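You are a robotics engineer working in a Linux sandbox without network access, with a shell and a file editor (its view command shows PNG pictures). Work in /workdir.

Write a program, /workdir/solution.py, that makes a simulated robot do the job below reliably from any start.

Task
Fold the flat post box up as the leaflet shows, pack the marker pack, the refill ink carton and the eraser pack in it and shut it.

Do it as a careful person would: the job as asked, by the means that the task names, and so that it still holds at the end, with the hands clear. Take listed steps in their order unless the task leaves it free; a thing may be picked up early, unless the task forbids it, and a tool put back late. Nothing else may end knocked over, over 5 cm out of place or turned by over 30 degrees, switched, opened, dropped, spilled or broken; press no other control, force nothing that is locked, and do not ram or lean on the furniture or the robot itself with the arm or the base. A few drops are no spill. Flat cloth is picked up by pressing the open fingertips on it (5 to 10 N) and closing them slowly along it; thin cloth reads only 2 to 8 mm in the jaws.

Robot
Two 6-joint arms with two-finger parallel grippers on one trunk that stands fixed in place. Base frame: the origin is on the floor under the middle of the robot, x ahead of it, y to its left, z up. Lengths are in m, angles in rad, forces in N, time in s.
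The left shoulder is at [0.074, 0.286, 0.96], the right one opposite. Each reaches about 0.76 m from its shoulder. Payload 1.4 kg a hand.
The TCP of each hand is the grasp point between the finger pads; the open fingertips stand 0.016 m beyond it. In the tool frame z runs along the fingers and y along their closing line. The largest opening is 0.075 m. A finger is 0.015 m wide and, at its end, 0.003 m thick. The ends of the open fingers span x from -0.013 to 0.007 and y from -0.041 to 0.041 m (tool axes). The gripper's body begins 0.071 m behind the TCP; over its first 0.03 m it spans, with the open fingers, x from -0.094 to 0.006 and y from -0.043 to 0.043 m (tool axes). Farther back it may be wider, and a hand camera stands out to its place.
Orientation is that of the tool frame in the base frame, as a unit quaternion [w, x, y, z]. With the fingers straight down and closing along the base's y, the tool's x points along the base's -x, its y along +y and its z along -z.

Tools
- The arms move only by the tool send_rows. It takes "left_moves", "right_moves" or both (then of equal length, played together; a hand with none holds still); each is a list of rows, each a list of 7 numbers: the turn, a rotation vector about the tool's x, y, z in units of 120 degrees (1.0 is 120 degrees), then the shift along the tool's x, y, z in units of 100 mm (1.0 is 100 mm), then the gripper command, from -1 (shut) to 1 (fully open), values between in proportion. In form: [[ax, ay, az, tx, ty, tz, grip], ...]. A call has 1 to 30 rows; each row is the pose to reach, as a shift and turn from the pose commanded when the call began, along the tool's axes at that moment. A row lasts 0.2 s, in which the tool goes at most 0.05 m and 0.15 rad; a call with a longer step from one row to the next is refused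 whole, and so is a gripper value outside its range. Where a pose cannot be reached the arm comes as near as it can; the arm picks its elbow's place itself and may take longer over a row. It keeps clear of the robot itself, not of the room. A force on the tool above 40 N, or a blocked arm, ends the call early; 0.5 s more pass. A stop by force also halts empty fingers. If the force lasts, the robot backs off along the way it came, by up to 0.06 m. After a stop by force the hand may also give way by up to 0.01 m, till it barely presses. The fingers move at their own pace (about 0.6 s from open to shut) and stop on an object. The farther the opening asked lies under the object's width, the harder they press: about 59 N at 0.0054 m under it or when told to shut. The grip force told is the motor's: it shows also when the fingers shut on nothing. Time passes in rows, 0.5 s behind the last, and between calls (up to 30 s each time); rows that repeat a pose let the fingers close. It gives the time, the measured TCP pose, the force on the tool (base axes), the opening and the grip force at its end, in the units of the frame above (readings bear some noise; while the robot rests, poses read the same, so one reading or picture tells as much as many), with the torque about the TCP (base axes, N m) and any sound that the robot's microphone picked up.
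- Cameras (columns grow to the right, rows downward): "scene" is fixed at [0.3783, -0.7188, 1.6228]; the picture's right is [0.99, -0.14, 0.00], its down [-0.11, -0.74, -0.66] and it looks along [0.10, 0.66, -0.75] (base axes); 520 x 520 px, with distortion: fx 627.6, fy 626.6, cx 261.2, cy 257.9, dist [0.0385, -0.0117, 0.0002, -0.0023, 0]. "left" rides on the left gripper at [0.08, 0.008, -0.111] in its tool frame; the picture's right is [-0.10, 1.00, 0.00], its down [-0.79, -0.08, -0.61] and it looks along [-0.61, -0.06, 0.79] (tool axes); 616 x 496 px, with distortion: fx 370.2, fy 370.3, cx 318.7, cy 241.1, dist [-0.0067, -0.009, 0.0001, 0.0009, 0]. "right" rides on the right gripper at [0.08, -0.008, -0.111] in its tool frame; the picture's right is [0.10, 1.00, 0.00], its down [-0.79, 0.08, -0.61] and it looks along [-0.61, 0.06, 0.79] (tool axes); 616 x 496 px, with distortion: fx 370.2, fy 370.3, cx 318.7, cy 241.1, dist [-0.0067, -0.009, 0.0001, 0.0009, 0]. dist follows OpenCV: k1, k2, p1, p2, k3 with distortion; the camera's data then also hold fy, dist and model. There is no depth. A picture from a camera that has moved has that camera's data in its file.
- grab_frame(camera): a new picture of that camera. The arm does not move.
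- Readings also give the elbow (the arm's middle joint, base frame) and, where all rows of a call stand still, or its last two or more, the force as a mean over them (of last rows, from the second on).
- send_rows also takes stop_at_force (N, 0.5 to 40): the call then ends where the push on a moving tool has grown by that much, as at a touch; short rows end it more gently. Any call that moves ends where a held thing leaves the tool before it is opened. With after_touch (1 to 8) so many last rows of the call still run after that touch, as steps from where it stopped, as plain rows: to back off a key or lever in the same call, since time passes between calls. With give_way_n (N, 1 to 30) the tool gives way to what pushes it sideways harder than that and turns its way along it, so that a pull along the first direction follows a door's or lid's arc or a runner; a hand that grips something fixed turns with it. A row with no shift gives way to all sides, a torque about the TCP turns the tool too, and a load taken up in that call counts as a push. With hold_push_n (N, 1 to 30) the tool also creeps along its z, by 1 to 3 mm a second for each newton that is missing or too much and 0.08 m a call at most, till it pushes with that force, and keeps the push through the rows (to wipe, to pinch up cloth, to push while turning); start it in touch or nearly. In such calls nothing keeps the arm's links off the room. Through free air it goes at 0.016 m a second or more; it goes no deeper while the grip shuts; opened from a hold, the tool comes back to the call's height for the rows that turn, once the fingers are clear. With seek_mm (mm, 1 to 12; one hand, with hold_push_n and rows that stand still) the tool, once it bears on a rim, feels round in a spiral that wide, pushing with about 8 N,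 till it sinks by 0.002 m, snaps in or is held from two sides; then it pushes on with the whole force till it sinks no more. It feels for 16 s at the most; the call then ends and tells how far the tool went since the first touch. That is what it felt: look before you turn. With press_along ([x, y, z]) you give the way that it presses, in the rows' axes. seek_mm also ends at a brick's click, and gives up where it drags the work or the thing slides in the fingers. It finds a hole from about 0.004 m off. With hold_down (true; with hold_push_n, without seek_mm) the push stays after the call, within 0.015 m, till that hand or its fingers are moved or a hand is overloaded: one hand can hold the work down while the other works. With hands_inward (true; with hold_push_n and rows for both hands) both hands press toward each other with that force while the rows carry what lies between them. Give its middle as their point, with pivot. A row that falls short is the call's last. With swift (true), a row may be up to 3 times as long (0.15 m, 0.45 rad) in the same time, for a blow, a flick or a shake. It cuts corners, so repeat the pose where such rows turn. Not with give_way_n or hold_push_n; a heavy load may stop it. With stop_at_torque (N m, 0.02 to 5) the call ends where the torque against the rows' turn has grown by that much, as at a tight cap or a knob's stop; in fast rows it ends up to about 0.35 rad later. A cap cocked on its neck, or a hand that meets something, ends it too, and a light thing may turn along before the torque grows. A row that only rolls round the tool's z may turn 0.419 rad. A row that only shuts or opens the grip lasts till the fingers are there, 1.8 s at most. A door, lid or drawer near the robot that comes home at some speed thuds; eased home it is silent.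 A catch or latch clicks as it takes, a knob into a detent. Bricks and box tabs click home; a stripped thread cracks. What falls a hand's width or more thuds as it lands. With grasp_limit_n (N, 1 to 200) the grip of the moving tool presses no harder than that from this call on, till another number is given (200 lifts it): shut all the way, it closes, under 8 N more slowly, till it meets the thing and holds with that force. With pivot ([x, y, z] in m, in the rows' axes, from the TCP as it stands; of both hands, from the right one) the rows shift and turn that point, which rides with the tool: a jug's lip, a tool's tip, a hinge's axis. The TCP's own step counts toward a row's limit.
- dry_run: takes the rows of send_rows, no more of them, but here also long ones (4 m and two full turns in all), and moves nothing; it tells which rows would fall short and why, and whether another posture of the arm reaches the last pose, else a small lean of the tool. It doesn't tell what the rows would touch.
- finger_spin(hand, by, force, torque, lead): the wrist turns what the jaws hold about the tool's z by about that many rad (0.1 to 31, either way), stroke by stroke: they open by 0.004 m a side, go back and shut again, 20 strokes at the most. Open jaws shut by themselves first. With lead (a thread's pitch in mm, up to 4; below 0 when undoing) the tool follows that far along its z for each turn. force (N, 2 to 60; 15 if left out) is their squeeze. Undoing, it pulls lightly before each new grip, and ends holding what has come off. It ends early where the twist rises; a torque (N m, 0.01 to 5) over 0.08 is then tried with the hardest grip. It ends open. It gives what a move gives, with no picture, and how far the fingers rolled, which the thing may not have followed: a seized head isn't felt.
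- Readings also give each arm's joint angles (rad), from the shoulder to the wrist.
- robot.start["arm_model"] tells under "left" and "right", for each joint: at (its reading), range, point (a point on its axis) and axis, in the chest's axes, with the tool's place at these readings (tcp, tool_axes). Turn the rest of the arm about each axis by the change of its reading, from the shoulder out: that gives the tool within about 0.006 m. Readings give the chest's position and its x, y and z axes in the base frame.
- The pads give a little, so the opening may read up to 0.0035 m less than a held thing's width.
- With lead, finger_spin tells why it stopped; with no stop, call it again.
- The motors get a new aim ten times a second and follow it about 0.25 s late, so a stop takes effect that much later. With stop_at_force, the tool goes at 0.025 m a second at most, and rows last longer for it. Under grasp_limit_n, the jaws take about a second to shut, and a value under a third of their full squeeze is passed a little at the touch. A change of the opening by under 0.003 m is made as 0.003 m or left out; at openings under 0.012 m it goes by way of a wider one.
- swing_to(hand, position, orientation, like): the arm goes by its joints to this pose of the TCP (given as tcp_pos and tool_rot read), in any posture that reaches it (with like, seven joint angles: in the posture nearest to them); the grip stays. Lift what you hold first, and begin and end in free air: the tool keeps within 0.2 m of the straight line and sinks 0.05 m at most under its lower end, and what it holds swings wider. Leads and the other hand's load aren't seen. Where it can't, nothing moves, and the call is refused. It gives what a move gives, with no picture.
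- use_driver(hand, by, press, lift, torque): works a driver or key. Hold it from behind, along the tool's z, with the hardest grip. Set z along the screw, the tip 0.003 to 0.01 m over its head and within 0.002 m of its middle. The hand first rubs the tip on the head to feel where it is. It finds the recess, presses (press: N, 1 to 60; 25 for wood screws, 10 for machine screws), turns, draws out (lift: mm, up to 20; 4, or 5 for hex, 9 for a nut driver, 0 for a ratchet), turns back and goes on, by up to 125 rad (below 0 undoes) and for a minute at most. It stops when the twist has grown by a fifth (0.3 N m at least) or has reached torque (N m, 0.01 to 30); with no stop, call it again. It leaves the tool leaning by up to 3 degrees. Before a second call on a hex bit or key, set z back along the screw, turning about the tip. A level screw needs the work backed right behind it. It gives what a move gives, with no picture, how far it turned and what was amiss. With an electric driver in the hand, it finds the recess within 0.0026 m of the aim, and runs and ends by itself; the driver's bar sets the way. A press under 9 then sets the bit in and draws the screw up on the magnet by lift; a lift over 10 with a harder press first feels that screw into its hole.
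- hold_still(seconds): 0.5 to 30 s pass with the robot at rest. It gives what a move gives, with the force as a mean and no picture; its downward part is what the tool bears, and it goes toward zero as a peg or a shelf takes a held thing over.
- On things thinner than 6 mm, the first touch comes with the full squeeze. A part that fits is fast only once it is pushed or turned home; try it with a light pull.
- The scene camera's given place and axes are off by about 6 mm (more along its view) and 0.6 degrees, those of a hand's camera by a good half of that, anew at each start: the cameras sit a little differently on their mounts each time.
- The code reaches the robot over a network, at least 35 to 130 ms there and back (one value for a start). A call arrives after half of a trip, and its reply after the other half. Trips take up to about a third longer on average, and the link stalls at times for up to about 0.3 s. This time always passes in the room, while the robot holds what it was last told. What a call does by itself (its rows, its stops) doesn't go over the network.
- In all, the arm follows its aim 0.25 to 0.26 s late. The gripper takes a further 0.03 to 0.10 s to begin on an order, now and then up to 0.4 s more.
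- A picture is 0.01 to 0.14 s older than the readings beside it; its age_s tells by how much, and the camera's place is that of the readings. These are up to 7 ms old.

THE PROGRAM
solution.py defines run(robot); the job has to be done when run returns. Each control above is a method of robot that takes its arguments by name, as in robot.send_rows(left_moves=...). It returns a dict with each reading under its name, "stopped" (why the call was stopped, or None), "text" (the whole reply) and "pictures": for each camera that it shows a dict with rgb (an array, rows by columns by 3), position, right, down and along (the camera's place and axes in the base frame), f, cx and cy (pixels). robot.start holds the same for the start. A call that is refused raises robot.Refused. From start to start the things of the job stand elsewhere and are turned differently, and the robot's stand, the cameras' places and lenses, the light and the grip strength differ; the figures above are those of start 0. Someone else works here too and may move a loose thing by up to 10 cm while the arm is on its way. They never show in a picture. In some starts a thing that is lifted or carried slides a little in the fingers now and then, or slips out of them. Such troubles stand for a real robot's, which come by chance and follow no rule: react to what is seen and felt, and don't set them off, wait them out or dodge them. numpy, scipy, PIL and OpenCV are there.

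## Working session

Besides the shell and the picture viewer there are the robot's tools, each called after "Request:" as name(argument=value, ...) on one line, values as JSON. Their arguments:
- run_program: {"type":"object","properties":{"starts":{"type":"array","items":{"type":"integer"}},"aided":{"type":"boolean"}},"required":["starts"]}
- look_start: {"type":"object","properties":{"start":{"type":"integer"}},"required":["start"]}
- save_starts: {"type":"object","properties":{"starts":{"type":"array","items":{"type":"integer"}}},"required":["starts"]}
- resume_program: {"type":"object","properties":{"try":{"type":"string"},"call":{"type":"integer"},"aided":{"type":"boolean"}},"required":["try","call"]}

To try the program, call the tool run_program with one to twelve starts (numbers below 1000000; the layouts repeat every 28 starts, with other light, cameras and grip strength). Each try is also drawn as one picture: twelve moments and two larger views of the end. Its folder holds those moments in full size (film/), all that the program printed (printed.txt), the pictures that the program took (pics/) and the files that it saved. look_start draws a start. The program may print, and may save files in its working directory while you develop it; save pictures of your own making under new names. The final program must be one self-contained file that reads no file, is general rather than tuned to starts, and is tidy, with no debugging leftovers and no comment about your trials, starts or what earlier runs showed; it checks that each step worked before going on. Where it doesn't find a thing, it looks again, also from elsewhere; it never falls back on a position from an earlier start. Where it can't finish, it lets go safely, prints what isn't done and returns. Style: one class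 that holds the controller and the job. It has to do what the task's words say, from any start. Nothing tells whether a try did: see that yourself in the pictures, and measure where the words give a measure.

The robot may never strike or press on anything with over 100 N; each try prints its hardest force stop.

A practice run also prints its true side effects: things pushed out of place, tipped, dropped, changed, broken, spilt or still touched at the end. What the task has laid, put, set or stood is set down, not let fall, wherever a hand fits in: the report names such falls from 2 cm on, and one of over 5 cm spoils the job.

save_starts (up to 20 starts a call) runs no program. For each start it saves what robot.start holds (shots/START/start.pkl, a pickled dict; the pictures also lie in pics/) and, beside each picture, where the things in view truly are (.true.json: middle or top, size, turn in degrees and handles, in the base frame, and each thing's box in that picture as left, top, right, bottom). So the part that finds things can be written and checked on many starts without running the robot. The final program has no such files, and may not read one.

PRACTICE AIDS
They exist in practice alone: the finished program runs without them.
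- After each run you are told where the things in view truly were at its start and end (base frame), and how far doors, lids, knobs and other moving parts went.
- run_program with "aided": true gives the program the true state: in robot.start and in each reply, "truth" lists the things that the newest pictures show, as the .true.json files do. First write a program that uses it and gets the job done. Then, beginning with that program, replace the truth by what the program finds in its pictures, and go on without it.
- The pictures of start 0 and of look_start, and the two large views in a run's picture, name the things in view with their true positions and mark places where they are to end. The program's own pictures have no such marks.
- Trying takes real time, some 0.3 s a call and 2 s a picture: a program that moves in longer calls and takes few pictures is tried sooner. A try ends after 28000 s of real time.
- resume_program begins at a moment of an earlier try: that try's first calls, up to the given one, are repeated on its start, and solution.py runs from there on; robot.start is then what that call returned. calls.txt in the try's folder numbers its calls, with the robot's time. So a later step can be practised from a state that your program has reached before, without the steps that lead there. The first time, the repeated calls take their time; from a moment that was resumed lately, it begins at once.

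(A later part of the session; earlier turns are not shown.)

```bash
cd /workdir && cat src/b_control.py src/c_vision.py
```

```text
# Parts of the estimated state. Each arm has six joint offsets, a shift of its base (2), a shift
# of its tool (3) and the sag of its wrist; the scene camera has a shift and a turn.
PLACE, FOLDS = slice(0, 3), slice(3, 17)
ERRORS = {"scene": slice(17, 23), "left": slice(23, 35), "right": slice(35, 47)}
MAP_CORNER, MAP_SIZE, CELL = np.array([0, -640]), (240, 360), 4.0
# Places to which the box may be moved, as steps in x, y and heading from where it lies.
STEP, MOST_STEPS = np.array([25, 25, 12]), np.array([12, 16, 16])
ARMS_APART = np.array([-2, 8])  # least gap between the arms as they are and as they are commanded
ARM_DOUBT = [0.7, 1, 1, 3, 3, 3, 7, 5, 1.5, 1.5, 1.5, 1]


class BoxPacker:
    """The controller and the job."""

    def __init__(self, robot):
        self.robot, self.reading = robot, robot.start
        self.state = np.zeros(47)
        self.state[[ERRORS[hand].stop - 1 for hand in SIDE]] = 1.8
        self.doubt = np.diag(np.r_[[8, 8, 2], [0.3] * 14, [7] * 3, [0.7] * 3, ARM_DOUBT * 2] ** 2)
        self.sent, self.joints, self.effort, self.lag, self.extra, self.settled = ({} for _ in range(6))
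        for hand in SIDE:
            self.effort[hand] = np.r_[OPEN, np.zeros(6)]
            self.rebase(hand)
            self.settled[hand] = 4
        self.mount = {h: inv(self.sent[h]) @ told_pose(robot.start["pictures"][h]) for h in SIDE}
        self.mount_error = {hand: np.zeros(3) for hand in SIDE}
        self.mount_shifts = {hand: [] for hand in SIDE}
        self.ground = np.full((*MAP_SIZE, 3), 500.0)
        self.helper, self.hold, self.clicks = None, None, 0

    # ------------------------------------------------------------ what is known

    @property
    def box(self):
        return on_table(*self.state[PLACE])

    def angle(self, hinge):
        return self.state[FOLDS][HINGES.index(hinge)]

    def panel(self, name):
        return panel_poses(self.state[FOLDS])[NAMES.index(name)]

    def forget(self, index, value, spread):
        self.doubt[index], self.doubt[:, index] = 0, 0
        self.state[index], self.doubt[index, index] = value, spread ** 2

    def expect(self, hinge, angle=None, spread=15.0):
        """Notes what an action should have done to a hinge."""
        self.forget(FOLDS.start + HINGES.index(hinge), self.angle(hinge) if angle is None else angle,
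                    spread)

    def expect_folds(self, spread, **angles):
        for hinge, angle in angles.items():
            self.expect(hinge, angle, spread)

    def expect_place(self, spread=8.0, place=None):
        """Notes that the box may have moved."""
        for i, value in enumerate(self.state[PLACE].copy() if place is None else place):
            self.forget(i, value, spread if i < 2 else spread / 2.5)

    def read_joints(self, hand):
        return np.delete(self.reading[hand + "_joint angles"], 2)

    def opening(self, hand):
        return self.reading[hand + "_gripper_width"] * 1000

    def joint_error(self, hand, q, errors):
        T, J = forward(hand, q)
        weight = np.r_[-UP, np.cross(T[:3, :3] @ [-30, 0, -110], -UP)] @ J / 400
        return np.radians(errors[:6] + errors[11] * weight * [0, 0, 0, 1, 1, 0])

    def true_pose(self, hand, q, errors=None):
        """Where the tool really is when the motors read q."""
        errors = self.state[ERRORS[hand]] if errors is None else errors
        T = forward(hand, q + self.joint_error(hand, q, errors))[0]
        return pose(p=(*errors[6:8], 0)) @ T @ pose(p=errors[8:11])

    def motor_angles(self, hand, T):
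        errors = self.state[ERRORS[hand]]
        q = solve(hand, pose(p=(*-errors[6:8], 0)) @ T @ pose(p=-errors[8:11]))[0]
        return q - self.joint_error(hand, q, errors)

    def tool(self, hand):
        """Measured pose of the tool in the box frame."""
        return inv(self.box) @ self.true_pose(hand, self.read_joints(hand))

    # ------------------------------------------------------------ moving

    def rebase(self, hand):
        """The robot has taken the pose at which it stopped for its command."""
        self.joints[hand], self.lag[hand], self.extra[hand] = self.read_joints(hand), np.zeros(6), np.zeros(6)
        self.sent[hand], self.settled[hand] = forward(hand, self.joints[hand])[0], 0
        self.effort[hand] = np.r_[self.effort[hand][0], np.zeros(6)]

    def settle(self, hand):
        """Learns from where a free arm has come to rest what its command and its friction are."""
        q, lead = self.read_joints(hand), self.lag[hand] * DEAD_BAND - DROOP
        self.settled[hand] = 1 if np.abs(q - self.joints[hand]).max() > 0.05 else self.settled[hand] + 1
        self.sent[hand] = blend(self.sent[hand], forward(hand, q + lead)[0], 1 / min(self.settled[hand], 4))
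        self.lag[hand] = np.clip((solve(hand, self.sent[hand])[0] + DROOP - q) / DEAD_BAND, -1, 1)
        self.joints[hand], self.extra[hand] = q, np.zeros(6)

    def send(self, steps):
        """One call of rows, from lists of (commanded pose, joint angles, effort)."""
        rows = {}
        for hand, todo in steps.items():
            changes = [(inv(self.sent[hand]) @ T, effort[0]) for T, _, effort in todo]
            rows[hand + "_moves"] = [np.r_[turn_of(T) / 120, T[:3, 3] / 100, np.clip(2 * opening / OPEN - 1, -1, 1)].tolist()
                                     for T, opening in changes]
        try:
            self.reading = self.robot.send_rows(**rows)
        except self.robot.Refused as refusal:
            self.log("REFUSED", str(refusal)[:150])
            for hand in steps:
                self.joints[hand] = self.read_joints(hand)
            return False
        self.clicks += str(self.reading.get("heard")).count("click")
        short = re.search(r"out of reach\D*(\d+)", self.reading["text"])
        for hand, todo in steps.items():
            if self.reading["stopped"] and not short:
                self.rebase(hand)
            elif not short or int(short[1]) > 1:
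                self.sent[hand], self.joints[hand], self.effort[hand] = todo[int(short[1]) - 2 if short else -1]
        return not (short or self.reading["stopped"])

    def limit_grip(self, hand, force=200):
        row = [0] * 6 + [2 * self.effort[hand][0] / OPEN - 1]
        self.reading = self.robot.send_rows(**{hand + "_moves": [row]}, grasp_limit_n=force)

    def play(self, tracks):
        """Sends lists of (joint angles, effort), leading the soft joints by what friction and the
        wanted force take. Returns whether the robot got through them."""
        steps, origins = {hand: [] for hand in tracks}, []
        for i in range(min(map(len, tracks.values()))):
            goals, parts = {}, 1
            for hand, track in tracks.items():
                q, effort = track[i]
                self.lag[hand] = np.clip(self.lag[hand] + (q - self.joints[hand]) / 0.004, -1, 1)
                lead = self.lag[hand] * DEAD_BAND - DROOP + effort[1:] @ forward(hand, q)[1] / STIFFNESS
                lead += self.extra[hand] * min(np.linalg.norm(effort[1:4]) / 3.5, 1)
                self.joints[hand], self.effort[hand] = q, effort
                before = steps[hand][-1][0] if steps[hand] else self.sent[hand]
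                goals[hand] = before, forward(hand, np.clip(q + lead, LOWEST, HIGHEST))[0]
                change = inv(before) @ goals[hand][1]
                parts = max(parts, np.linalg.norm(change[:3, 3]) / 48, np.linalg.norm(turn_of(change)) / 8.3)
            origins += [i] * int(np.ceil(parts))
            for hand, (before, goal) in goals.items():
                steps[hand] += [(blend(before, goal, f), self.joints[hand], self.effort[hand])
                                for f in np.linspace(0, 1, int(np.ceil(parts)) + 1)[1:]]
        for i in range(0, len(origins), 30):
            if not self.send({hand: todo[i:i + 30] for hand, todo in steps.items()}):
                # A panel that gives way between the fingers ends the call too; that is no reason to stop.
                row = re.search(r"row (\d+).*left the tool", self.reading["text"])
                return bool(row) and self.play({hand: track[origins[i + int(row[1]) - 1]:] for hand, track in tracks.items()})
        return True

    def move(self, paths, step=12.0, frame=None):
        """Takes hands through waypoints in straight lines; the frame is the box's unless given."""
        frame = self.box if frame is None else frame
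        now = {hand: (self.true_pose(hand, self.joints[hand]), self.effort[hand]) for hand in paths}
        tracks = {hand: [] for hand in paths}
        for i in range(max(map(len, paths.values()))):
            goals, parts = {}, 1
            for hand, path in paths.items():
                T, effort = path[min(i, len(path) - 1)]
                goals[hand] = frame @ T, np.r_[effort[0], (effort[1:].reshape(2, 3) @ frame[:3, :3].T).ravel()]
                change, more = inv(now[hand][0]) @ goals[hand][0], goals[hand][1] - now[hand][1]
                parts = max(parts, np.linalg.norm(change[:3, 3]) / step, np.linalg.norm(more[1:4]) * 3 / step,
                            np.linalg.norm(turn_of(change)) / min(6, step / 2), abs(more[0]) / 20)
            for hand, (T, effort) in goals.items():
                start, before = now[hand]
                tracks[hand] += [(self.motor_angles(hand, blend(start, T, f)), before + (effort - before) * f)
                                 for f in np.linspace(0, 1, int(np.ceil(parts)) + 1)[1:]]
            now = goals
        return self.play(tracks)

    def insist(self, hand, times=1, most=75.0):
        """Leads an arm that pushes and is held back by as much more as it lacks, up to a limit."""
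        q = self.joints[hand]
        J = forward(hand, q)[1][:3]
        for _ in range(times):
            lack = q - self.read_joints(hand)
            if np.linalg.norm(J @ lack) < 3:
                break
            extra = self.extra[hand] + lack
            self.extra[hand] = extra * min(1, most / np.linalg.norm(J @ extra))
            if not self.play({hand: [(q, self.effort[hand])]}):
                return False
        return True

    def room(self, points):
        """Distances from the table's front edge, from anything on the table, and from tall things."""
        cell = np.clip((points[..., :2] - MAP_CORNER) / CELL + 0.5, 0, np.array(MAP_SIZE) - 1).astype(int)
        return np.moveaxis(self.ground[cell[..., 0], cell[..., 1]], -1, 0)

    def clearance(self, balls):
        """Distance from the robot's platform, the table and what stands about."""
        radius, height = balls[..., 3], balls[..., 2] - TABLE
        _, low, tall = self.room(balls)
        platform = np.linalg.norm(np.maximum(np.abs(balls[..., :3] - PLATFORM[0]) - PLATFORM[1], 0), axis=-1)
        table = height + np.where(np.arange(radius.shape[-1]) < 2 * len(FINGER_BALLS), 100, 10)
        return (np.min([platform, table, tall + height / 5, np.hypot(low, np.maximum(height - 25, 0))], 0) - radius).min(-1)

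    def box_balls(self, box):
        rows = EDGES[::4]
        poses = box @ panel_poses(self.state[FOLDS])[rows[:, 0].astype(int)]
        return np.einsum("nij,nj->ni", poses, np.c_[rows[:, 1:3], np.ones((len(rows), 2))])

    def raised(self, hand, T, height):
        """The pose at that height, pointing outward as far as the wrist needs it."""
        axis = np.cross(unit(np.r_[T[:2, 3] - [60, 300 * SIDE[hand]], 0]), UP)
        poses = np.array([pose(rot(axis, tilt) @ T[:3, :3], (*T[:2, 3], height)) for tilt in range(0, 70, 10)])
        return poses[np.argmax(np.minimum(solve(hand, poses)[1], min(0.15, solve(hand, T)[1])))]

    def route(self, hand, goal, opening):
        """Poses that lead to the goal, and by how much they come nearer to things than they should."""
        start, other = self.true_pose(hand, self.joints[hand]), OTHER[hand]
        other_arm = arm_balls(other, self.true_pose(other, self.joints[other]), self.effort[other][0])[1]
        box, best = self.box_balls(self.box), (None, np.inf)
        for height, drawn_in in ((0, 0), (90, 0), (140, 0), (200, 0), (270, 0), (140, 1), (270, 1)):
            ends = [start, goal]
            if height:
                ends = [self.raised(hand, T, max(T[2, 3], TABLE + height)) for T in ends]
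            stops = [solve(hand, T)[0] for T in ends]
            if drawn_in:
                stops[1:1] = [np.r_[q[0], PARKED[1:5], q[5]] for q in stops]
            poses = [blend(start, ends[0], f) for f in np.linspace(0, 1, int(ends[0][2, 3] - start[2, 3] + 69) // 35)]
            for a, b in zip(stops, stops[1:]):
                poses += [forward(hand, q)[0] for q in np.linspace(a, b, int(np.abs(b - a).max() / 0.1) + 2)[1:]]
            poses += [blend(ends[1], goal, f) for f in np.linspace(0, 1, int(ends[1][2, 3] - goal[2, 3]) // 35 + 2)[1:]]
            margin, balls = arm_balls(hand, np.array(poses), opening)
            room = np.array([self.clearance(balls), gap(balls, other_arm) - 10, gap(balls, box), margin * 300 + 15])
            lack = (np.minimum(room[:, [0, -1]].min(1), 15)[:, None] - room).max()
            if lack < best[1]:
                best = poses, lack
            if lack < 1:
                break
        return best

    def travel(self, hand, waypoint, frame=None):
        """Goes to a waypoint through free air."""
        goal, opening = (self.box if frame is None else frame) @ waypoint[0], waypoint[1][0]
        before = self.effort[hand][0]
        poses, lack = self.route(hand, goal, max(opening, before))
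        if lack > 15:
            raise RuntimeError(f"no free way for the {hand} arm")
        poses[-1:] = [blend(poses[-2], goal, f) for f in (0.55, 0.85, 1)]
        self.play({hand: [(self.motor_angles(hand, T), np.r_[opening if i else before, np.zeros(6)])
                          for i, T in enumerate(poses[1:])]})
        self.settle(hand)

    def park(self, hand):
        if np.abs(self.joints[hand] - PARKED).max() > 0.15:
            self.travel(hand, (forward(hand, PARKED)[0], [OPEN]), np.eye(4))

    # ------------------------------------------------------------ seeing the box

    def grab(self, camera):
        picture = dict(self.robot.grab_frame(camera=camera)["pictures"][camera], camera=camera)
        if camera in SIDE:
            picture["joints"] = solve(camera, told_pose(picture) @ inv(self.mount[camera]))[0]
            picture["opening"] = self.opening(camera)
        return picture

    def camera_pose(self, picture, errors=None):
        camera = picture["camera"]
        errors = self.state[ERRORS[camera]] if errors is None else errors
        if camera not in SIDE:
            return told_pose(picture) @ pose(rot(errors[3:]), errors[:3])
        return (self.true_pose(camera, picture["joints"], errors) @ pose(p=self.mount_error[camera])
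                @ self.mount[camera])

    def measure_mount(self, picture):
        """How far a hand's camera sits off its told place, from the outline of the fingers."""
        points, along = [], []
        for s in (-1, 1):
            for a, b, count in zip(FINGER, FINGER[1:], (10, 5, 2, 10, 8)):
                points += list((np.linspace(a, b, count + 2)[1:-1] + V * picture["opening"] / 2) * [1, s, 1])
                along += [unit(b - a) * [s, 1, s]] * count
        points, mount, shift = np.array(points), self.mount[picture["camera"]], np.zeros(3)
        red = cv2.GaussianBlur(picture["rgb"][..., 0].astype("f4"), (0, 0), 0.7)
        for reach in (24, 16, 10, 6, 4, 3, 2):
            pixels, normals = edge_normals(picture, mount, points - shift, np.array(along))
            offsets = np.arange(-reach - 1, reach + 1.01, 0.25)
            profile = sample(red, pixels[:, None] + offsets[:, None] * normals[:, None])
            found = pixels + normals * offsets[4:-4][(profile[:, 8:] - profile[:, :-8]).argmax(1), None]
            shift = least_squares(lambda d: dot(project(picture, mount, points - d) - found, normals),
                                  shift, loss="soft_l1", f_scale=reach / 6).x
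        return shift

    def unhidden(self, picture, camera):
        """Mask of the pixels that the arms don't cover."""
        mask = np.ones(picture["rgb"].shape[:2], "u1")
        for hand in SIDE:
            if hand == picture["camera"]:
                mount = pose(p=self.mount_error[hand]) @ self.mount[hand]
                finger = np.vstack([(-60, 0, -60), FINGER, (TOE, 25, -56), (-40, 25, -60)]) + V * picture["opening"] / 2
                body = [(-1, -62, -61), (-1, 62, -61), (-1, 62, -120), (-1, -62, -120)]
                for outline in (finger, finger * [1, -1, 1], body):
                    cv2.fillPoly(mask, [project(picture, mount, outline).astype("i4")], 0)
                continue
            balls = arm_balls(hand, self.box @ self.tool(hand), self.opening(hand))[1]
            for ball, pixel in zip(balls, project(picture, camera, balls[:, :3])):
                if np.abs(pixel).max() < 1500:
                    radius = 1.1 * ball[3] * picture["f"] / apply(inv(camera), ball[:3])[2]
                    cv2.circle(mask, (int(pixel[0]), int(pixel[1])), int(radius), 0, -1)
        return cv2.erode(mask, np.ones((7, 7), "u1"))

    def features(self, picture, camera):
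        """Per pixel: brightness, two tints, likeness to the card, and whether it is unhidden."""
        r, g, b = cv2.split(cv2.GaussianBlur(picture["rgb"].astype("f4"), (0, 0), 0.7))
        mask = self.unhidden(picture, camera).astype("f4")
        layers = np.dstack([g, (g - r) / (g + r + 30), (b - g) / (b + g + 30), mask])
        poses = self.box @ panel_poses(self.state[FOLDS])[EDGES[:, 0].astype(int)]
        faces = np.einsum("nij,nj->ni", poses[:, :3], np.c_[EDGES[:, 1:3] - 20 * EDGES[:, 3:5], np.ones((len(EDGES), 2))])
        seen = sample(layers, project(picture, camera, faces)[None])[0]
        seen = seen[(seen[:, 3] > 0.99) & (seen[:, 0] > 25) & (seen[:, 0] < 245)]
        if len(seen) < 20:
            return None
        card = np.median(seen[seen[:, 1] >= np.percentile(seen[:, 1], 30)], 0)
        layers = (layers[..., :3] - card[:3]) / [card[0], 0.17, 0.33]
        like = np.exp(-0.5 * (layers[..., 1] / 0.2) ** 2 - 0.5 * (layers[..., 2] / 0.25) ** 2)
        like *= np.clip((layers[..., 0] + 0.7) / 0.2, 0, 1)
        return np.dstack([layers, like, mask]).astype("f4")

    def rough_fit(self, picture, camera, features):
        """Searches the place of the box, then hinge after hinge, as far as they are in doubt."""
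        shrink = 2 if picture["camera"] in SIDE else 1
        small = cv2.resize(features, None, fx=1 / shrink, fy=1 / shrink, interpolation=cv2.INTER_AREA)
        grid = np.dstack(np.meshgrid(np.arange(small.shape[1]), np.arange(small.shape[0])))
        votes = []
        for angle in np.arange(16) * np.pi / 8:
            normal = np.array([np.cos(angle), np.sin(angle)])
            strength = edge_strength(sample(small, grid - normal), sample(small, grid + normal))
            strength = np.minimum(strength / 0.25, 1) ** 2 * sample(small[..., 3], grid - 2 * normal)
            strength = np.mean([sample(strength.astype("f4"), grid + k * normal[::-1] * [1, -1])
                                for k in (-4, -2, 0, 2, 4)], 0)
            votes.append(cv2.blur(cv2.dilate(strength, np.ones((3, 3), "u1")), (3, 3)) - 0.25 * small[..., 4])
        votes = np.pad(votes, ((0, 0), (1, 1), (1, 1)))

        def score(points, along, outward):
            pixels = project(picture, camera, points)
            normals = (project(picture, camera, points + along) - pixels)[..., ::-1] * [1, -1]
            normals *= np.sign(dot(project(picture, camera, points + outward) - pixels, normals))[..., None]
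            way = np.round(np.arctan2(normals[..., 1], normals[..., 0]) * 8 / np.pi).astype(int) % 16
            cell = np.clip((pixels + 0.5) // shrink + 1, 0, np.array(votes.shape[:0:-1]) - 1).astype(int)
            return votes[way, cell[..., 1], cell[..., 0]].sum(-1)

        def known_cuts():
            *edges, panel = visible_cuts(on_table(*guess[PLACE]) @ panel_poses(guess[FOLDS]), camera[:3, 3])
            return [values[~CARRIED[panel][:, unsure].any(1)] for values in edges]

        guess, spread = self.state[:FOLDS.stop].copy(), np.sqrt(np.diag(self.doubt))
        unsure = spread[FOLDS] > 4
        if spread[:2].max() > 3:
            points, along, outward = known_cuts()
            steps = np.arange(-2.5 * spread[0], 2.5 * spread[0] + 1, 2.5)
            shifts = np.array([(x, y, 0) for x in steps for y in steps])
            best, start = -np.inf, guess[PLACE].copy()
            for turn in np.arange(-2.5 * spread[2], 2.5 * spread[2] + 0.5, 1.3):
                T = about(self.box[:3, 3], UP, turn)
                total = 2 * score(apply(T, points[::2]) + shifts[:, None], along[::2] @ T[:3, :3].T, outward[::2] @ T[:3, :3].T)
                total -= dot(shifts, shifts) / spread[0] ** 2 + (turn / spread[2]) ** 2
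                if total.max() > best:
                    best, guess[PLACE] = total.max(), start + shifts[total.argmax()] + UP * turn
        for k in np.flatnonzero(unsure):
            i, unsure[k] = FOLDS.start + k, False
            angles = self.state[i] + np.arange(-3 * spread[i], 3 * spread[i] + 1, 1.5 if CARRIED[:, k].sum() > 3 else 2.5)
            totals = []
            for guess[i] in angles:
                totals.append(score(*known_cuts()) - 0.3 * ((guess[i] - self.state[i]) / spread[i]) ** 2)
            guess[i] = angles[np.argmax(totals)]
        return guess

    def fit(self, picture):
        """Updates the state from the cut edges in a picture. Returns whether the box was seen."""
        start, errors = self.camera_pose(picture), ERRORS[picture["camera"]]
        features = self.features(picture, start)
        if features is None:
            return False
        # The fit works on the box's state and a small motion of the camera.
        link = np.vstack([np.eye(FOLDS.stop, len(self.state)), np.zeros((6, len(self.state)))])
        for i, nudge in enumerate(np.eye(errors.stop - errors.start) * 0.1):
            change = inv(start) @ self.camera_pose(picture, self.state[errors] + nudge)
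            link[-6:, errors.start + i] = np.r_[change[:3, 3], turn_of(change)] / 0.1
        noise = np.r_[[1e-4] * FOLDS.stop, np.array([0.5] * 3 + [0.02] * 3) * (1 if "joints" in picture else 0.02)]
        prior = link @ self.doubt @ link.T + np.diag(noise)
        stiffness = np.linalg.inv(prior)
        delta = np.r_[self.rough_fit(picture, start, features) - self.state[:FOLDS.stop], np.zeros(6)]
        for width in (20, 12, 7, 4, 2.5, 1.5, 1, 1)[0 if np.trace(prior[-3:, -3:]) > 4 else 3:]:
            now, camera = self.state[:FOLDS.stop] + delta[:-6], start @ pose(rot(delta[-3:]), delta[-6:-3])
            poses = on_table(*now[PLACE]) @ panel_poses(now[FOLDS])
            edges = visible_cuts(poses, camera[:3, 3])
            shown = sample(features[..., 4], project(picture, camera, edges[0])[None])[0] > 0.99
            if shown.sum() < 30:
                return False
            points, along, outward, panel = (values[shown] for values in edges)
            pixels, normals = edge_normals(picture, camera, points, along)
            normals *= np.sign(dot(project(picture, camera, points + outward) - pixels, normals))[:, None]
            offsets = np.arange(-2 * width - 5, 2 * width + 5.01, 0.5)
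            profile = np.mean([sample(features, project(picture, camera, points + k * along)[:, None]
                                      + offsets[:, None] * normals[:, None]) for k in (-1.5, 0, 1.5)], 0)
            strength = edge_strength(profile[:, 3:-7], profile[:, 7:-3])
            peaks = (strength[:, 1:-1] >= strength[:, :-2]) & (strength[:, 1:-1] > strength[:, 2:])
            peaks = peaks * np.minimum(strength[:, 1:-1] / 0.15, 1) ** 2 * profile[:, :-12, 3]
            slope = np.stack([dot(project(picture, camera, points + 0.1 * e) - pixels, normals) / 0.1
                              for e in np.eye(3)], 1)
            pivots = [(poses[0, :3, 3], UP)]
            pivots += [(apply(T, PANELS[h][1]), T[:3, :3] @ PANELS[h][2]) for h, T in zip(HINGES, poses[1:])]
            pivots += [(camera[:3, 3], -axis) for axis in camera[:3, :3].T]
            turns = np.radians([dot(slope, np.cross(axis, points - origin)) for origin, axis in pivots]).T
            J = np.c_[slope[:, :2], turns[:, 0], turns[:, 1:-3] * CARRIED[panel], -slope @ camera[:3, :3], turns[:, -3:]]
            variance = width ** 2 + 0.3 * dot(slope, slope)
            change = np.zeros_like(delta)
            for _ in range(4):
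                weights = peaks * np.exp(-0.5 * (offsets[6:-6] - (J @ change)[:, None]) ** 2 / variance[:, None])
                misses = weights @ offsets[6:-6] / (weights.sum(1) + 1e-9)
                match = weights.sum(1) / (weights.sum(1) + 0.15)
                share = np.bincount(panel, match, len(NAMES)) / (np.bincount(panel, None, len(NAMES)) + 2)
                pull = J.T * (match * (share[panel] > 0.3) / variance / 4)
                change = np.linalg.solve(pull @ J + stiffness, pull @ misses - stiffness @ delta)
            delta += change
        self.match = match.mean()
        if match.mean() < 0.4:
            return False
        gain = self.doubt @ link.T @ stiffness
        self.state += gain @ delta
        self.doubt -= gain @ (prior - np.linalg.inv(pull @ J + stiffness)) @ gain.T
        self.doubt = (self.doubt + self.doubt.T) / 2
        return True

    def look(self, camera):
        picture = self.grab(camera)
        if camera in SIDE and picture["opening"] > 25 and len(self.mount_shifts[camera]) < 7:
            self.mount_shifts[camera].append(self.measure_mount(picture))
            self.mount_error[camera] = np.median(self.mount_shifts[camera], 0)
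        return self.fit(picture)
```

```bash
cd /workdir && cat src/c_zplan.py src/d_fold.py
```

```text
    # ------------------------------------------------------------ choosing how and where

    def ease(self, hand, poses, forces, opening):
        """Room to the joints' limits and to things for tool poses, and the balls of the arm as it
        is and as it is commanded."""
        errors = self.state[ERRORS[hand]]
        poses, offsets = pose(p=(*-errors[6:8], 0)) @ poses, np.radians(errors[:6])
        margin, balls = arm_balls(hand, poses, opening, offsets)
        led_margin, led_balls = arm_balls(hand, led(hand, poses, forces, offsets), opening) if np.any(forces) else (margin, balls)
        balls = balls + (*errors[6:8], 0, 0)
        return np.minimum(300 * np.minimum(margin, led_margin) - 10, self.clearance(balls)), np.array([balls, led_balls])

    def leeway(self, way, boxes):
        """How much room an arm has for its strokes, for each pose of the box."""
        room = 720 - np.linalg.norm((boxes @ way.keys[0][0, :, 3])[:, :2] - (60, 300 * SIDE[way.hand]), axis=1)
        if way.holds:
            points = np.einsum("nij,kj->nki", boxes, [(*point, 1) for point in {hold.point for hold in way.holds}])
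            reach = 640 - np.linalg.norm(points[..., :2] - (60, -300 * SIDE[way.hand]), axis=-1)
            room = np.minimum(room, np.minimum(reach, self.room(points)[0] - 10).max(1))
        for T, force, opening in zip(*way.keys):
            open_ = room > 0
            room[open_] = np.minimum(room[open_], self.ease(way.hand, boxes[open_] @ T, boxes[open_, :3, :3] @ force, opening)[0])
        return room

    def best_way(self, ways, place, spare=8):
        """The cheapest of the ways that can be done at that place, and a hold for the other hand.
        A hand that holds the blank already keeps its hold."""
        box, rated = on_table(*place), []
        for way in ways:
            if not self.hold or (way.hand != self.helper and self.hold.point in [hold.point for hold in way.holds]):
                ease, balls, push = self.rate(way, box)
                if ease > spare:
                    rated.append((way.cost - min(ease, 50) / 50, len(rated), way, balls.reshape(2, -1, 4), COUNTER * push))
        standing = self.box_balls(box)
        standing = standing[standing[:, 2] > TABLE + 10]
        for _, _, way, balls, push in sorted(rated):
            if not way.holds:
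                return way, None
            holds = [self.hold] if self.hold else way.holds
            poses = box @ np.array([[pose(hold.R, hold.point + z * UP - TIP * hold.R[:, 2]) for z in (0, 70)] for hold in holds])
            ease, helper = self.ease(OTHER[way.hand], poses, np.array([(-UP * hold.force - push, 0 * UP) for hold in holds]), 0)
            leeway = np.min([ease.min(1), self.room(poses[:, 0, :3, 3])[0] - 10,
                             gap(helper[0, :, 0], standing) + [0.7 * spare + 2 * hold.point[2] for hold in holds]], 0)
            fit = leeway > spare
            apart = (gap(helper[:, fit, 0], balls[:, None]).T - ARMS_APART).min(1)
            leeway[fit] = np.minimum(leeway[fit], apart + 0.7 * spare)
            i = np.argmax(np.minimum(leeway, 45) - 40 * poses[:, 0, 2, 2] * (leeway > spare))
            if leeway[i] > spare and (not way.sequels or self.sequel(way, box, spare)[1] > spare):
                return way, holds[i]
        return None, None

    def footing(self, boxes):
        """How far the box stays from the things on the table, and its base from the table's edge."""
        points = self.box_balls(np.eye(4))[::2]
        edge, low, _ = self.room(np.einsum("nij,kj->nki", boxes, points))
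        return np.minimum(low.min(1), edge[:, (np.abs(points[:, :2]) < [64, 94]).all(1)].min(1) + 10)

    def approach(self, hand, strokes, height=None):
        """Hovers over the start of the strokes and looks where the box lies."""
        hover = shifted(next(iter(strokes.values()))[0], UP * (height or HOVER))
        self.travel(hand, hover)
        self.look(hand)
        self.move({hand: [hover]}, step=6)
        self.settle(hand)

    def carry(self, way, places):
        """Slides the box through these places."""
        hand, strokes = way.hand, way.strokes
        self.park(OTHER[hand])
        self.approach(hand, strokes)
        T, effort = shifted(strokes["hold"][-1], 3 * UP)
        self.move({hand: strokes["hold"] + [(T, effort)] + [(inv(self.box) @ on_table(*place) @ T, effort) for place in places[1:]]}, 18)
        self.expect_place(6, places[-1])
        self.move({hand: strokes["release"]}, 18)
        self.look(hand)

    def prepare(self, ways, later=()):
        """Moves the box if it must, sets the helping hand on it and hovers with the working one."""
        way, hold = self.best_way(ways, self.state[PLACE], 0) if self.hold else (None, None)
        for _ in range(0 if way else 5):
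            self.let_go()
            way, hold = self.best_way(ways, self.state[PLACE])
            if way:
                break
            self.relocate(ways, later)
        if not way:
            raise RuntimeError("could not bring the box within reach")
        self.log("way", way.name, way.hand, next(iter(way.strokes.values()))[0][0][:3, 2], hold and np.array(hold.point), hold and hold.R[:, 2])
        if not hold:
            self.park(OTHER[way.hand])
        elif not self.hold:
            self.park(way.hand)
            self.helper, self.hold = OTHER[way.hand], hold
            self.approach(self.helper, holding(*hold), 65)
            self.move({self.helper: holding(*hold)["hold"]}, PACE["hold"])
            self.expect_place()
        self.approach(way.hand, way.strokes)
        return way

    def work(self, hand, path, step=12.0):
        """Moves one hand while the other, if it holds the blank, leans against its push."""
        paths = {hand: path}
        if self.hold:
            T = inv(self.box) @ self.true_pose(self.helper, self.joints[self.helper])
            paths[self.helper] = [(T, aim(T[:3, :3], UP, self.hold.shut, -UP * self.hold.force - push[1:4] * [COUNTER, COUNTER, 0])[1])
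                                  for _, push in path]
        return self.move(paths, step)

    def let_go(self):
        """Takes the helping hand off the blank."""
        if self.hold:
            path = holding(*self.hold)["release"]
            self.move({self.helper: path}, 14, self.true_pose(self.helper, self.joints[self.helper]) @ inv(path[0][0]))
            self.helper = self.hold = None
            self.expect_place()

    def perform(self, hand, strokes):
        """Runs the strokes from the hover and leaves the hand in free air. Returns whether there was no stop."""
        through = self.move({hand: [shifted(next(iter(strokes.values()))[0], 6 * UP)]})
        for key, path in strokes.items():
            if key == "bend":
                for point in path:
                    through = through and self.work(hand, [point], PACE[key]) and self.insist(hand, 4 if point is path[-1] else 2)
                    self.tell((forward(hand, self.joints[hand])[1][:3] @ self.extra[hand] @ self.box[:3, :3]).round(), hand, cam=hand)
            else:
                through = through and self.work(hand, path, PACE.get(key, 12))
                self.tell(key, hand, cam=hand)
        if not through:
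            self.retreat(hand)
        self.settle(hand)
        return through

    def fingertips(self, hand):
        return apply(self.tool(hand), TIP * UP)

    def retreat(self, hand, rise=60):
        """Stops pushing, lets go and rises from wherever the hand is."""
        here = self.tool(hand), self.effort[hand]
        self.work(hand, [shifted(here, UP * height, max(self.opening(hand), 30)) for height in (1, 2, 4, rise)])

    def relocate(self, ways, later):
        """Moves the box to a place where one of the ways can be done, and the later ones too if
        possible, or else to a place from which it gets there with another grip."""
        steps = np.indices(2 * MOST_STEPS + 1).reshape(3, -1).T - MOST_STEPS
        places = self.state[PLACE] + steps * STEP
        boxes = on_table(*places.T)
        footing = self.footing(boxes)
        free = footing > min(footing[len(steps) // 2] - 3, 12)
        holds = grip_holds([(0, 91.5 * s, 25) for which, s in SIDE.items() if self.angle(which + " side") > 70], 0)
        holds += grip_holds([(-58, 0, 28)], 0, 90) * (int(self.angle("inner")) > 70)
        handles = [way_of("base", hand, holding(*hold), 3 * hold.R[2, 2]) for hand in SIDE for hold in holds]
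        grips = np.zeros((len(steps), len(handles)), "i1")
        for i, handle in enumerate(handles):
            grips[free, i] = np.clip(self.leeway(handle, boxes[free]), 0, 50)

        def room_from(start):
            """The room that each handle has on the straight way to each place."""
            cells = np.rint(np.linspace(start + 0 * steps, steps, 12)).astype(int) + MOST_STEPS
            return grips[np.ravel_multi_index(cells.T, 2 * MOST_STEPS + 1)].min(1)

        room = room_from(0)
        direct = room.max(1, initial=0)
        cost = np.where(footing > 15, np.linalg.norm(steps, axis=1) / 16 - np.minimum(footing, 40) / 40 + (direct < 12), np.inf)
        for i, options in enumerate([ways, *later]):
            open_ = np.isfinite(cost)
            leeways = np.array([self.leeway(way, boxes[open_]) for way in options])
            costs = np.array([[way.cost] for way in options]) + 2 - np.minimum(leeways, 50) / 25
            cost[open_] += np.where(leeways > 16, costs, 2.5 if i else np.inf).min(0) * 0.7 ** i
        for n in range(150):
            best = cost.argmin()
            if cost[best] == np.inf:
                break
            via = np.minimum(np.minimum(direct, room_from(steps[best]).max(1, initial=0)), footing)
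            stop = best if direct[best] >= 12 else via.argmax()
            if via[stop] >= 12 and self.best_way(ways, places[best], 16)[0]:
                handle = handles[np.argmax(np.where(room[stop] >= 12, room[stop] / 25 - [h.cost for h in handles], -9))]
                self.log("carry to", places[stop], handle.hand, n, places[best] if stop != best else "")
                return self.carry(handle, np.linspace(self.state[PLACE], places[stop], 12))
            cost += 0.5 * (np.abs(steps - steps[best]).max(1) < 3)
            cost[best] = np.inf
        raise RuntimeError("found no place where the arms reach the " + ways[0].name)

    def rate(self, way, box):
        """The room that a way has, the balls of the arm along it, and its hardest level push."""
        keys, forces, opening = way.keys
        forces = forces @ box[:3, :3].T
        ease, balls = self.ease(way.hand, box @ keys, forces, opening)
        return ease.min(), balls, forces[np.hypot(*forces.T[:2]).argmax()] * [1, 1, 0]

    def sequel(self, way, box, spare=8):
        """The best of a way's sequels, and the room that it has."""
        T, effort = sum(way.strokes.values(), [])[-1]
        first = self.ease(way.hand, box @ T, box[:3, :3] @ effort[1:4], effort[0])[1]
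        rooms = []
        for sequel in way.sequels:
            ease, balls, _ = self.rate(sequel, box)
            rooms.append(min(ease, 40, *gap(balls, first[:, None]).min(1) - ARMS_APART + 0.7 * spare))
        best = np.argmax([room - sequel.cost * (room > 20) for room, sequel in zip(rooms, way.sequels)])
        return way.sequels[best], rooms[best]


    # ------------------------------------------------------------ folding

    def flat_ways(self, name):
        """Ways to raise a side, the front or the back. An edge that lies on the table is prised up first."""
        ways, last = [], LAST.get(name, name)
        for along in {"front": (-20, 20), "back": (-40, 0, 40)}.get(name, (-30, 0, 30)):
            hinge, axis, out, length = hinge_line(name, along)
            flat = apply(self.panel(last), hinge + out * length)[2] < (11 if name in LAST else 5.4)
            holds = BASE_PRESSES if name == "back" else press_holds(
                [hinge + axis * a - out * i for a in (-20, 0, 20) for i in ((70, 90) if name == "front" else (125, 150))], 25)
            for flip, pitch in product((0, 180), (8, 24, 40)):
                R = stance(np.degrees(np.arctan2(axis[1], axis[0])) + flip, pitch)
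                strokes = {"prise": landing(name, along, R, 11, PRISE[name])} if flat else {}
                if name in LAST:
                    strokes.update((lifting if name == "back" else erecting)(along, R, *self.chain(last)))
                else:
                    strokes.update(bending(name, along, R, self.angle(name)))
                ways += [way_of(name, hand, strokes, pitch / 100 + abs(along) / 200, holds) for hand in SIDE]
        return ways

    def fold_flat(self, way):
        name, hand, strokes = way[:3]
        hinges = [hinge for hinge in HINGES if carries(hinge, LAST.get(name, name))]
        if "prise" in strokes:
            self.prise(name, hand, strokes["prise"])
            angles = (12, 10, 5)
        else:
            self.perform(hand, strokes)
            angles = {"front": (45, 15, 8), "back": (8, 10, 50)}.get(name, (80,))
        for hinge, angle in zip(hinges, angles):
            self.expect(hinge, angle, 12 + angle / 10)
        self.expect_place(8)
        self.look(hand)

    def ear_ways(self, name):
        which, end, _ = name.split()
        holds = press_holds(list(product((85, 150, 205) if end == "front" else (-85, -145), (-60, 0, 60))), 10)
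        return [way_of(name, hand, swinging(which, end, stance(heading, pitch), self.angle(name)), pitch / 50, holds)
                for hand in SIDE for heading in (0, 180) for pitch in (0, 15)]

    def fold_ear(self, way):
        name, hand, strokes = way[:3]
        self.perform(hand, strokes)
        self.expect(name, 85, 12)
        self.expect(PANELS[name][0], spread=5)
        self.expect_place()
        self.look(hand)

    def prise(self, name, hand, path):
        """Pushes against the edge of a flat panel and rises till the crease gives or the finger slips.
        The jaws' motor bears half of the push, and tells it without the friction of the arm."""
        (_, _, out, length), (T, effort) = hinge_line(name, 0), path[-1]
        through = self.work(hand, path[:1]) and self.work(hand, path, PACE["prise"])
        start, tips, rise = self.fingertips(hand), apply(T, TIP * UP), 0
        wanted = push = -effort[1:4] @ out
        trace = []
        for _ in range(24):
            moved, felt = self.fingertips(hand) - start, 2 * self.reading[hand + "_grip_force"]
            trace.append("%.0f/%.0f:%.0f" % (push, felt, moved[2]))
            if not through or moved[2] > 0.68 * length or -moved @ out > 0.45 * length or (felt < 1.5 and rise):
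                break
            push = min(push + 0.7 * (wanted - felt), 1.8 * wanted)
            rise += (2 + length / 20) * (felt > 0.8 * wanted or push == 1.8 * wanted)
            point = tips + rise * UP - out * 0.7 * max(moved[2], 0) ** 2 / length
            force = -push * out + min(effort[3] + rise / 2, 0) * UP
            through = self.work(hand, [aim(T[:3, :3], point, effort[0], force, point + out * effort[0] / 2)], 6)
        self.tell(" ".join(trace), hand, cam=hand)
        self.retreat(hand)
        self.settle(hand)

    def shut_ways(self):
        tucks = {hand: [way_of("flap", OTHER[hand], tucking(along, rot(V, -3) @ stance(heading, pitch)), pitch / 5 + abs(along) / 8)
                        for along, heading, pitch in product((-40, 0, 40), (90, -90), (0, 15, 30))] for hand in SIDE}
        return [way_of("lid", hand, shutting(along, stance(heading, pitch), self.angle("back"), self.angle("lid")),
                    pitch / 100 + abs(along) / 200, RIM_PRESSES, tucks[hand])
                for hand, along, heading, pitch in product(SIDE, (-45, 0, 45), (90, -90), (0, 25))]

    def roll_ways(self, name):
        now, ways = (self.angle("front"), self.angle("top") + self.angle("inner")), []
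        holds = press_holds(list(product((8, 28), (-30, 0, 30))), 20) + [self.hold] * bool(self.hold)
        for hand, side in product(SIDE, (-1, 1)):
            presses = [way_of("top", OTHER[hand], pressing(-60 * side, stance(heading, pitch, lean)), (abs(pitch) + abs(lean)) / 5)
                       for heading, pitch, lean in product(range(0, 360, 45), (0, 30), (-30, 0, 30))
                       if stance(heading, pitch, lean)[1, 2] * side > -0.1]
            ways += [way_of(name, hand, rolling(22 * side, stance(heading, pitch), *now), pitch / 200, holds, presses)
                     for heading, pitch in product((90, -90), (0, 20, 40))]
        return ways

    def roll(self, way):
        """One hand doubles the front wall over the ears and keeps it so; the other presses its tabs home."""
        hand, helper = way.hand, self.helper
        self.clicks = 0
        for point in way.strokes["roll"][-7:-2]:
            self.work(hand, way.strokes["roll"][:-6] if point is way.strokes["roll"][-7] else [point], 8); self.tell("roll", hand, cam=hand)
        if self.work(hand, way.strokes["roll"][-2:], 8) and 5 < self.opening(hand) < 14:
            self.limit_grip(hand, 20)
            self.let_go()
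            # The jaws have the wall in their middle, and so tell where it is.
            self.expect_place(4, self.state[PLACE] + self.box[:3, 0] * (self.fingertips(hand)[0] + 58))
            self.expect_folds(4, front=89, top=78, inner=102, **{f"{which} {part}": 89 for which in SIDE for part in ("side", "front ear")})
            press = self.sequel(way, self.box)[0].strokes
            self.approach(helper, press, 35)
            self.move({helper: press["press"]}, 6)
            self.tell("press", helper, hand, cam=hand)
            self.move({helper: press["seat"] + press["release"]}, 9)
        self.retreat(hand, 75)
        self.settle(hand)
        self.limit_grip(hand)
        if self.clicks >= 2:
            self.expect_folds(1, front=89.5, top=84, inner=95)
        else:
            self.expect_folds(12, front=50, top=45, inner=55)
        self.expect_place()
        self.look(hand)

    def fold(self, names, ways_for, act, done):
        """Works on these panels till each is done; that is judged more leniently with each try."""
        tries = dict.fromkeys(names, 0)
        while todo := [name for name in names if not done(name, 2 * tries[name])]:
            if max(tries[name] for name in todo) >= 6:
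                raise RuntimeError("could not fold the " + " and the ".join(todo))
            options = [ways_for(name) for name in todo]
            way = self.prepare(sum(options, []), options)
            tries[way.name] += 1
            self.log(self.n, "==", way.name)
            act(way)

    def fold_box(self):
        def beyond(least, hinge=None):
            return lambda name, slack: self.angle(hinge or name) > least - slack

        self.fold([which + " side" for which in SIDE], self.flat_ways, self.fold_flat, beyond(80))
        self.fold([name for name in NAMES if "ear" in name], self.ear_ways, self.fold_ear, beyond(78))
        self.fold(["front"], self.flat_ways, self.fold_flat, beyond(36))
        self.fold(["inner"], self.roll_ways, self.roll, lambda *_: self.clicks >= 2)
        self.fold(["back"], self.flat_ways, self.fold_flat, beyond(42, "flap"))
        self.fold([which + " wing" for which in SIDE], self.wing_ways, self.fold_wing, beyond(84))

    def turn(self, name):
        """By how much a panel is turned with all the hinges that carry it."""
        return self.state[FOLDS] @ CARRIED[NAMES.index(name)]

    def lid_slope(self, hand):
        """How far the lid is from shut, by the fingertips that rest on it."""
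        u, _, z = self.fingertips(hand)
        return np.degrees(np.arctan2(z - 52, 61.6 - u))

    def lower_lid(self, hand, slope):
        T = self.tool(hand)
        tips = apply(T, TIP * UP)
        for _ in range(14):
            if self.lid_slope(hand) < slope + 1.5:
                break
            tips = tips - UP * np.clip((self.lid_slope(hand) - slope) / 2.5, 1.5, 4)
            self.work(hand, [aim(T[:3, :3], tips, 0, -3.5 * UP)], 4)

    def shut(self):
        """One hand brings the lid down; the other holds the box, then pushes the flap in."""
        way = self.prepare(self.shut_ways())
        hand, helper, strokes = way.hand, self.helper, way.strokes
        self.work(hand, strokes["enter"] + strokes["raise"], 8)
        for point in strokes["bend"]:
            self.work(hand, [point], 8)
            self.insist(hand, 2, 30)
        self.reading = self.robot.hold_still(seconds=6)
        self.tell("half", hand, helper)
        self.extra[hand] *= 0
        self.work(hand, strokes["slide"], 6)
        self.lower_lid(hand, min(self.lid_slope(hand) - 4, 39))
        self.let_go()
        self.tell("free", hand, helper)
        self.lower_lid(hand, 29)
        self.expect("back", 89, 2)
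        self.expect("lid", 90 - self.lid_slope(hand), 4.5)
        self.expect("flap", spread=5)
        tuck = self.sequel(way, self.box)[0].strokes
        self.travel(helper, tuck["enter"][0])
        self.move({helper: tuck["enter"]}, 8)
        self.look(helper)
        self.lower_lid(hand, (self.lid_slope(hand) + self.turn("lid") - 180) / 2 + 26)
        self.tell("low", hand, helper)
        self.move({helper: tuck["push"]}, 4)
        self.insist(helper, 2, 20)
        self.tell("tuck", hand, helper)
        R, (u, v, z) = self.tool(hand)[:3, :3], self.fingertips(hand)
        for force in (10, 14, 18, 22):
            if self.lid_slope(hand) > 14:
                self.move({hand: [aim(R, np.array([u - 2, v, z - 7]), 0, -force * UP)], helper: tuck["follow"]}, 4)
                self.tell("in", hand, helper)
        self.move({hand: [aim(R, self.fingertips(hand), 0, -7 * UP)], helper: tuck["release"]})
        for force in (8, 11, 14, 18):
            if self.lid_slope(hand) > 0:
                self.move({hand: [aim(R, np.array([u - 4, v, 50]), 0, -force * UP)]}, 4)
                self.tell("home", hand)
        self.reading = self.robot.hold_still(seconds=15)
        self.move({hand: [shifted((self.tool(hand), [0]), height * UP) for height in (2, 8, 90)]})
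        self.settle(hand)
        self.settle(helper)
        for hinge in ("back", "lid", "flap"):
            self.expect(hinge, 88, 15)
        self.expect_place()
        self.look(helper)
        self.tell("end", hand)

    def chain(self, name):
        """The angles of the hinges that carry a panel."""
        return self.state[FOLDS][CARRIED[NAMES.index(name)]]

    def wing_ways(self, name):
        return [way_of(name, hand, pulling(name, 5, stance(flip, pitch), *self.chain(name)), pitch / 100, BASE_PRESSES + FRONT_GRIPS)
                for hand, flip, pitch in product(SIDE, (0, 180), (5, 22, 38))]

    def fold_wing(self, way):
        name, hand, strokes = way[:3]
        self.perform(hand, strokes)
        for hinge, angle in {"back": 12, "lid": 12, name: 85}.items():
            self.expect(hinge, angle)
        self.expect_place()
        self.look(hand)
```

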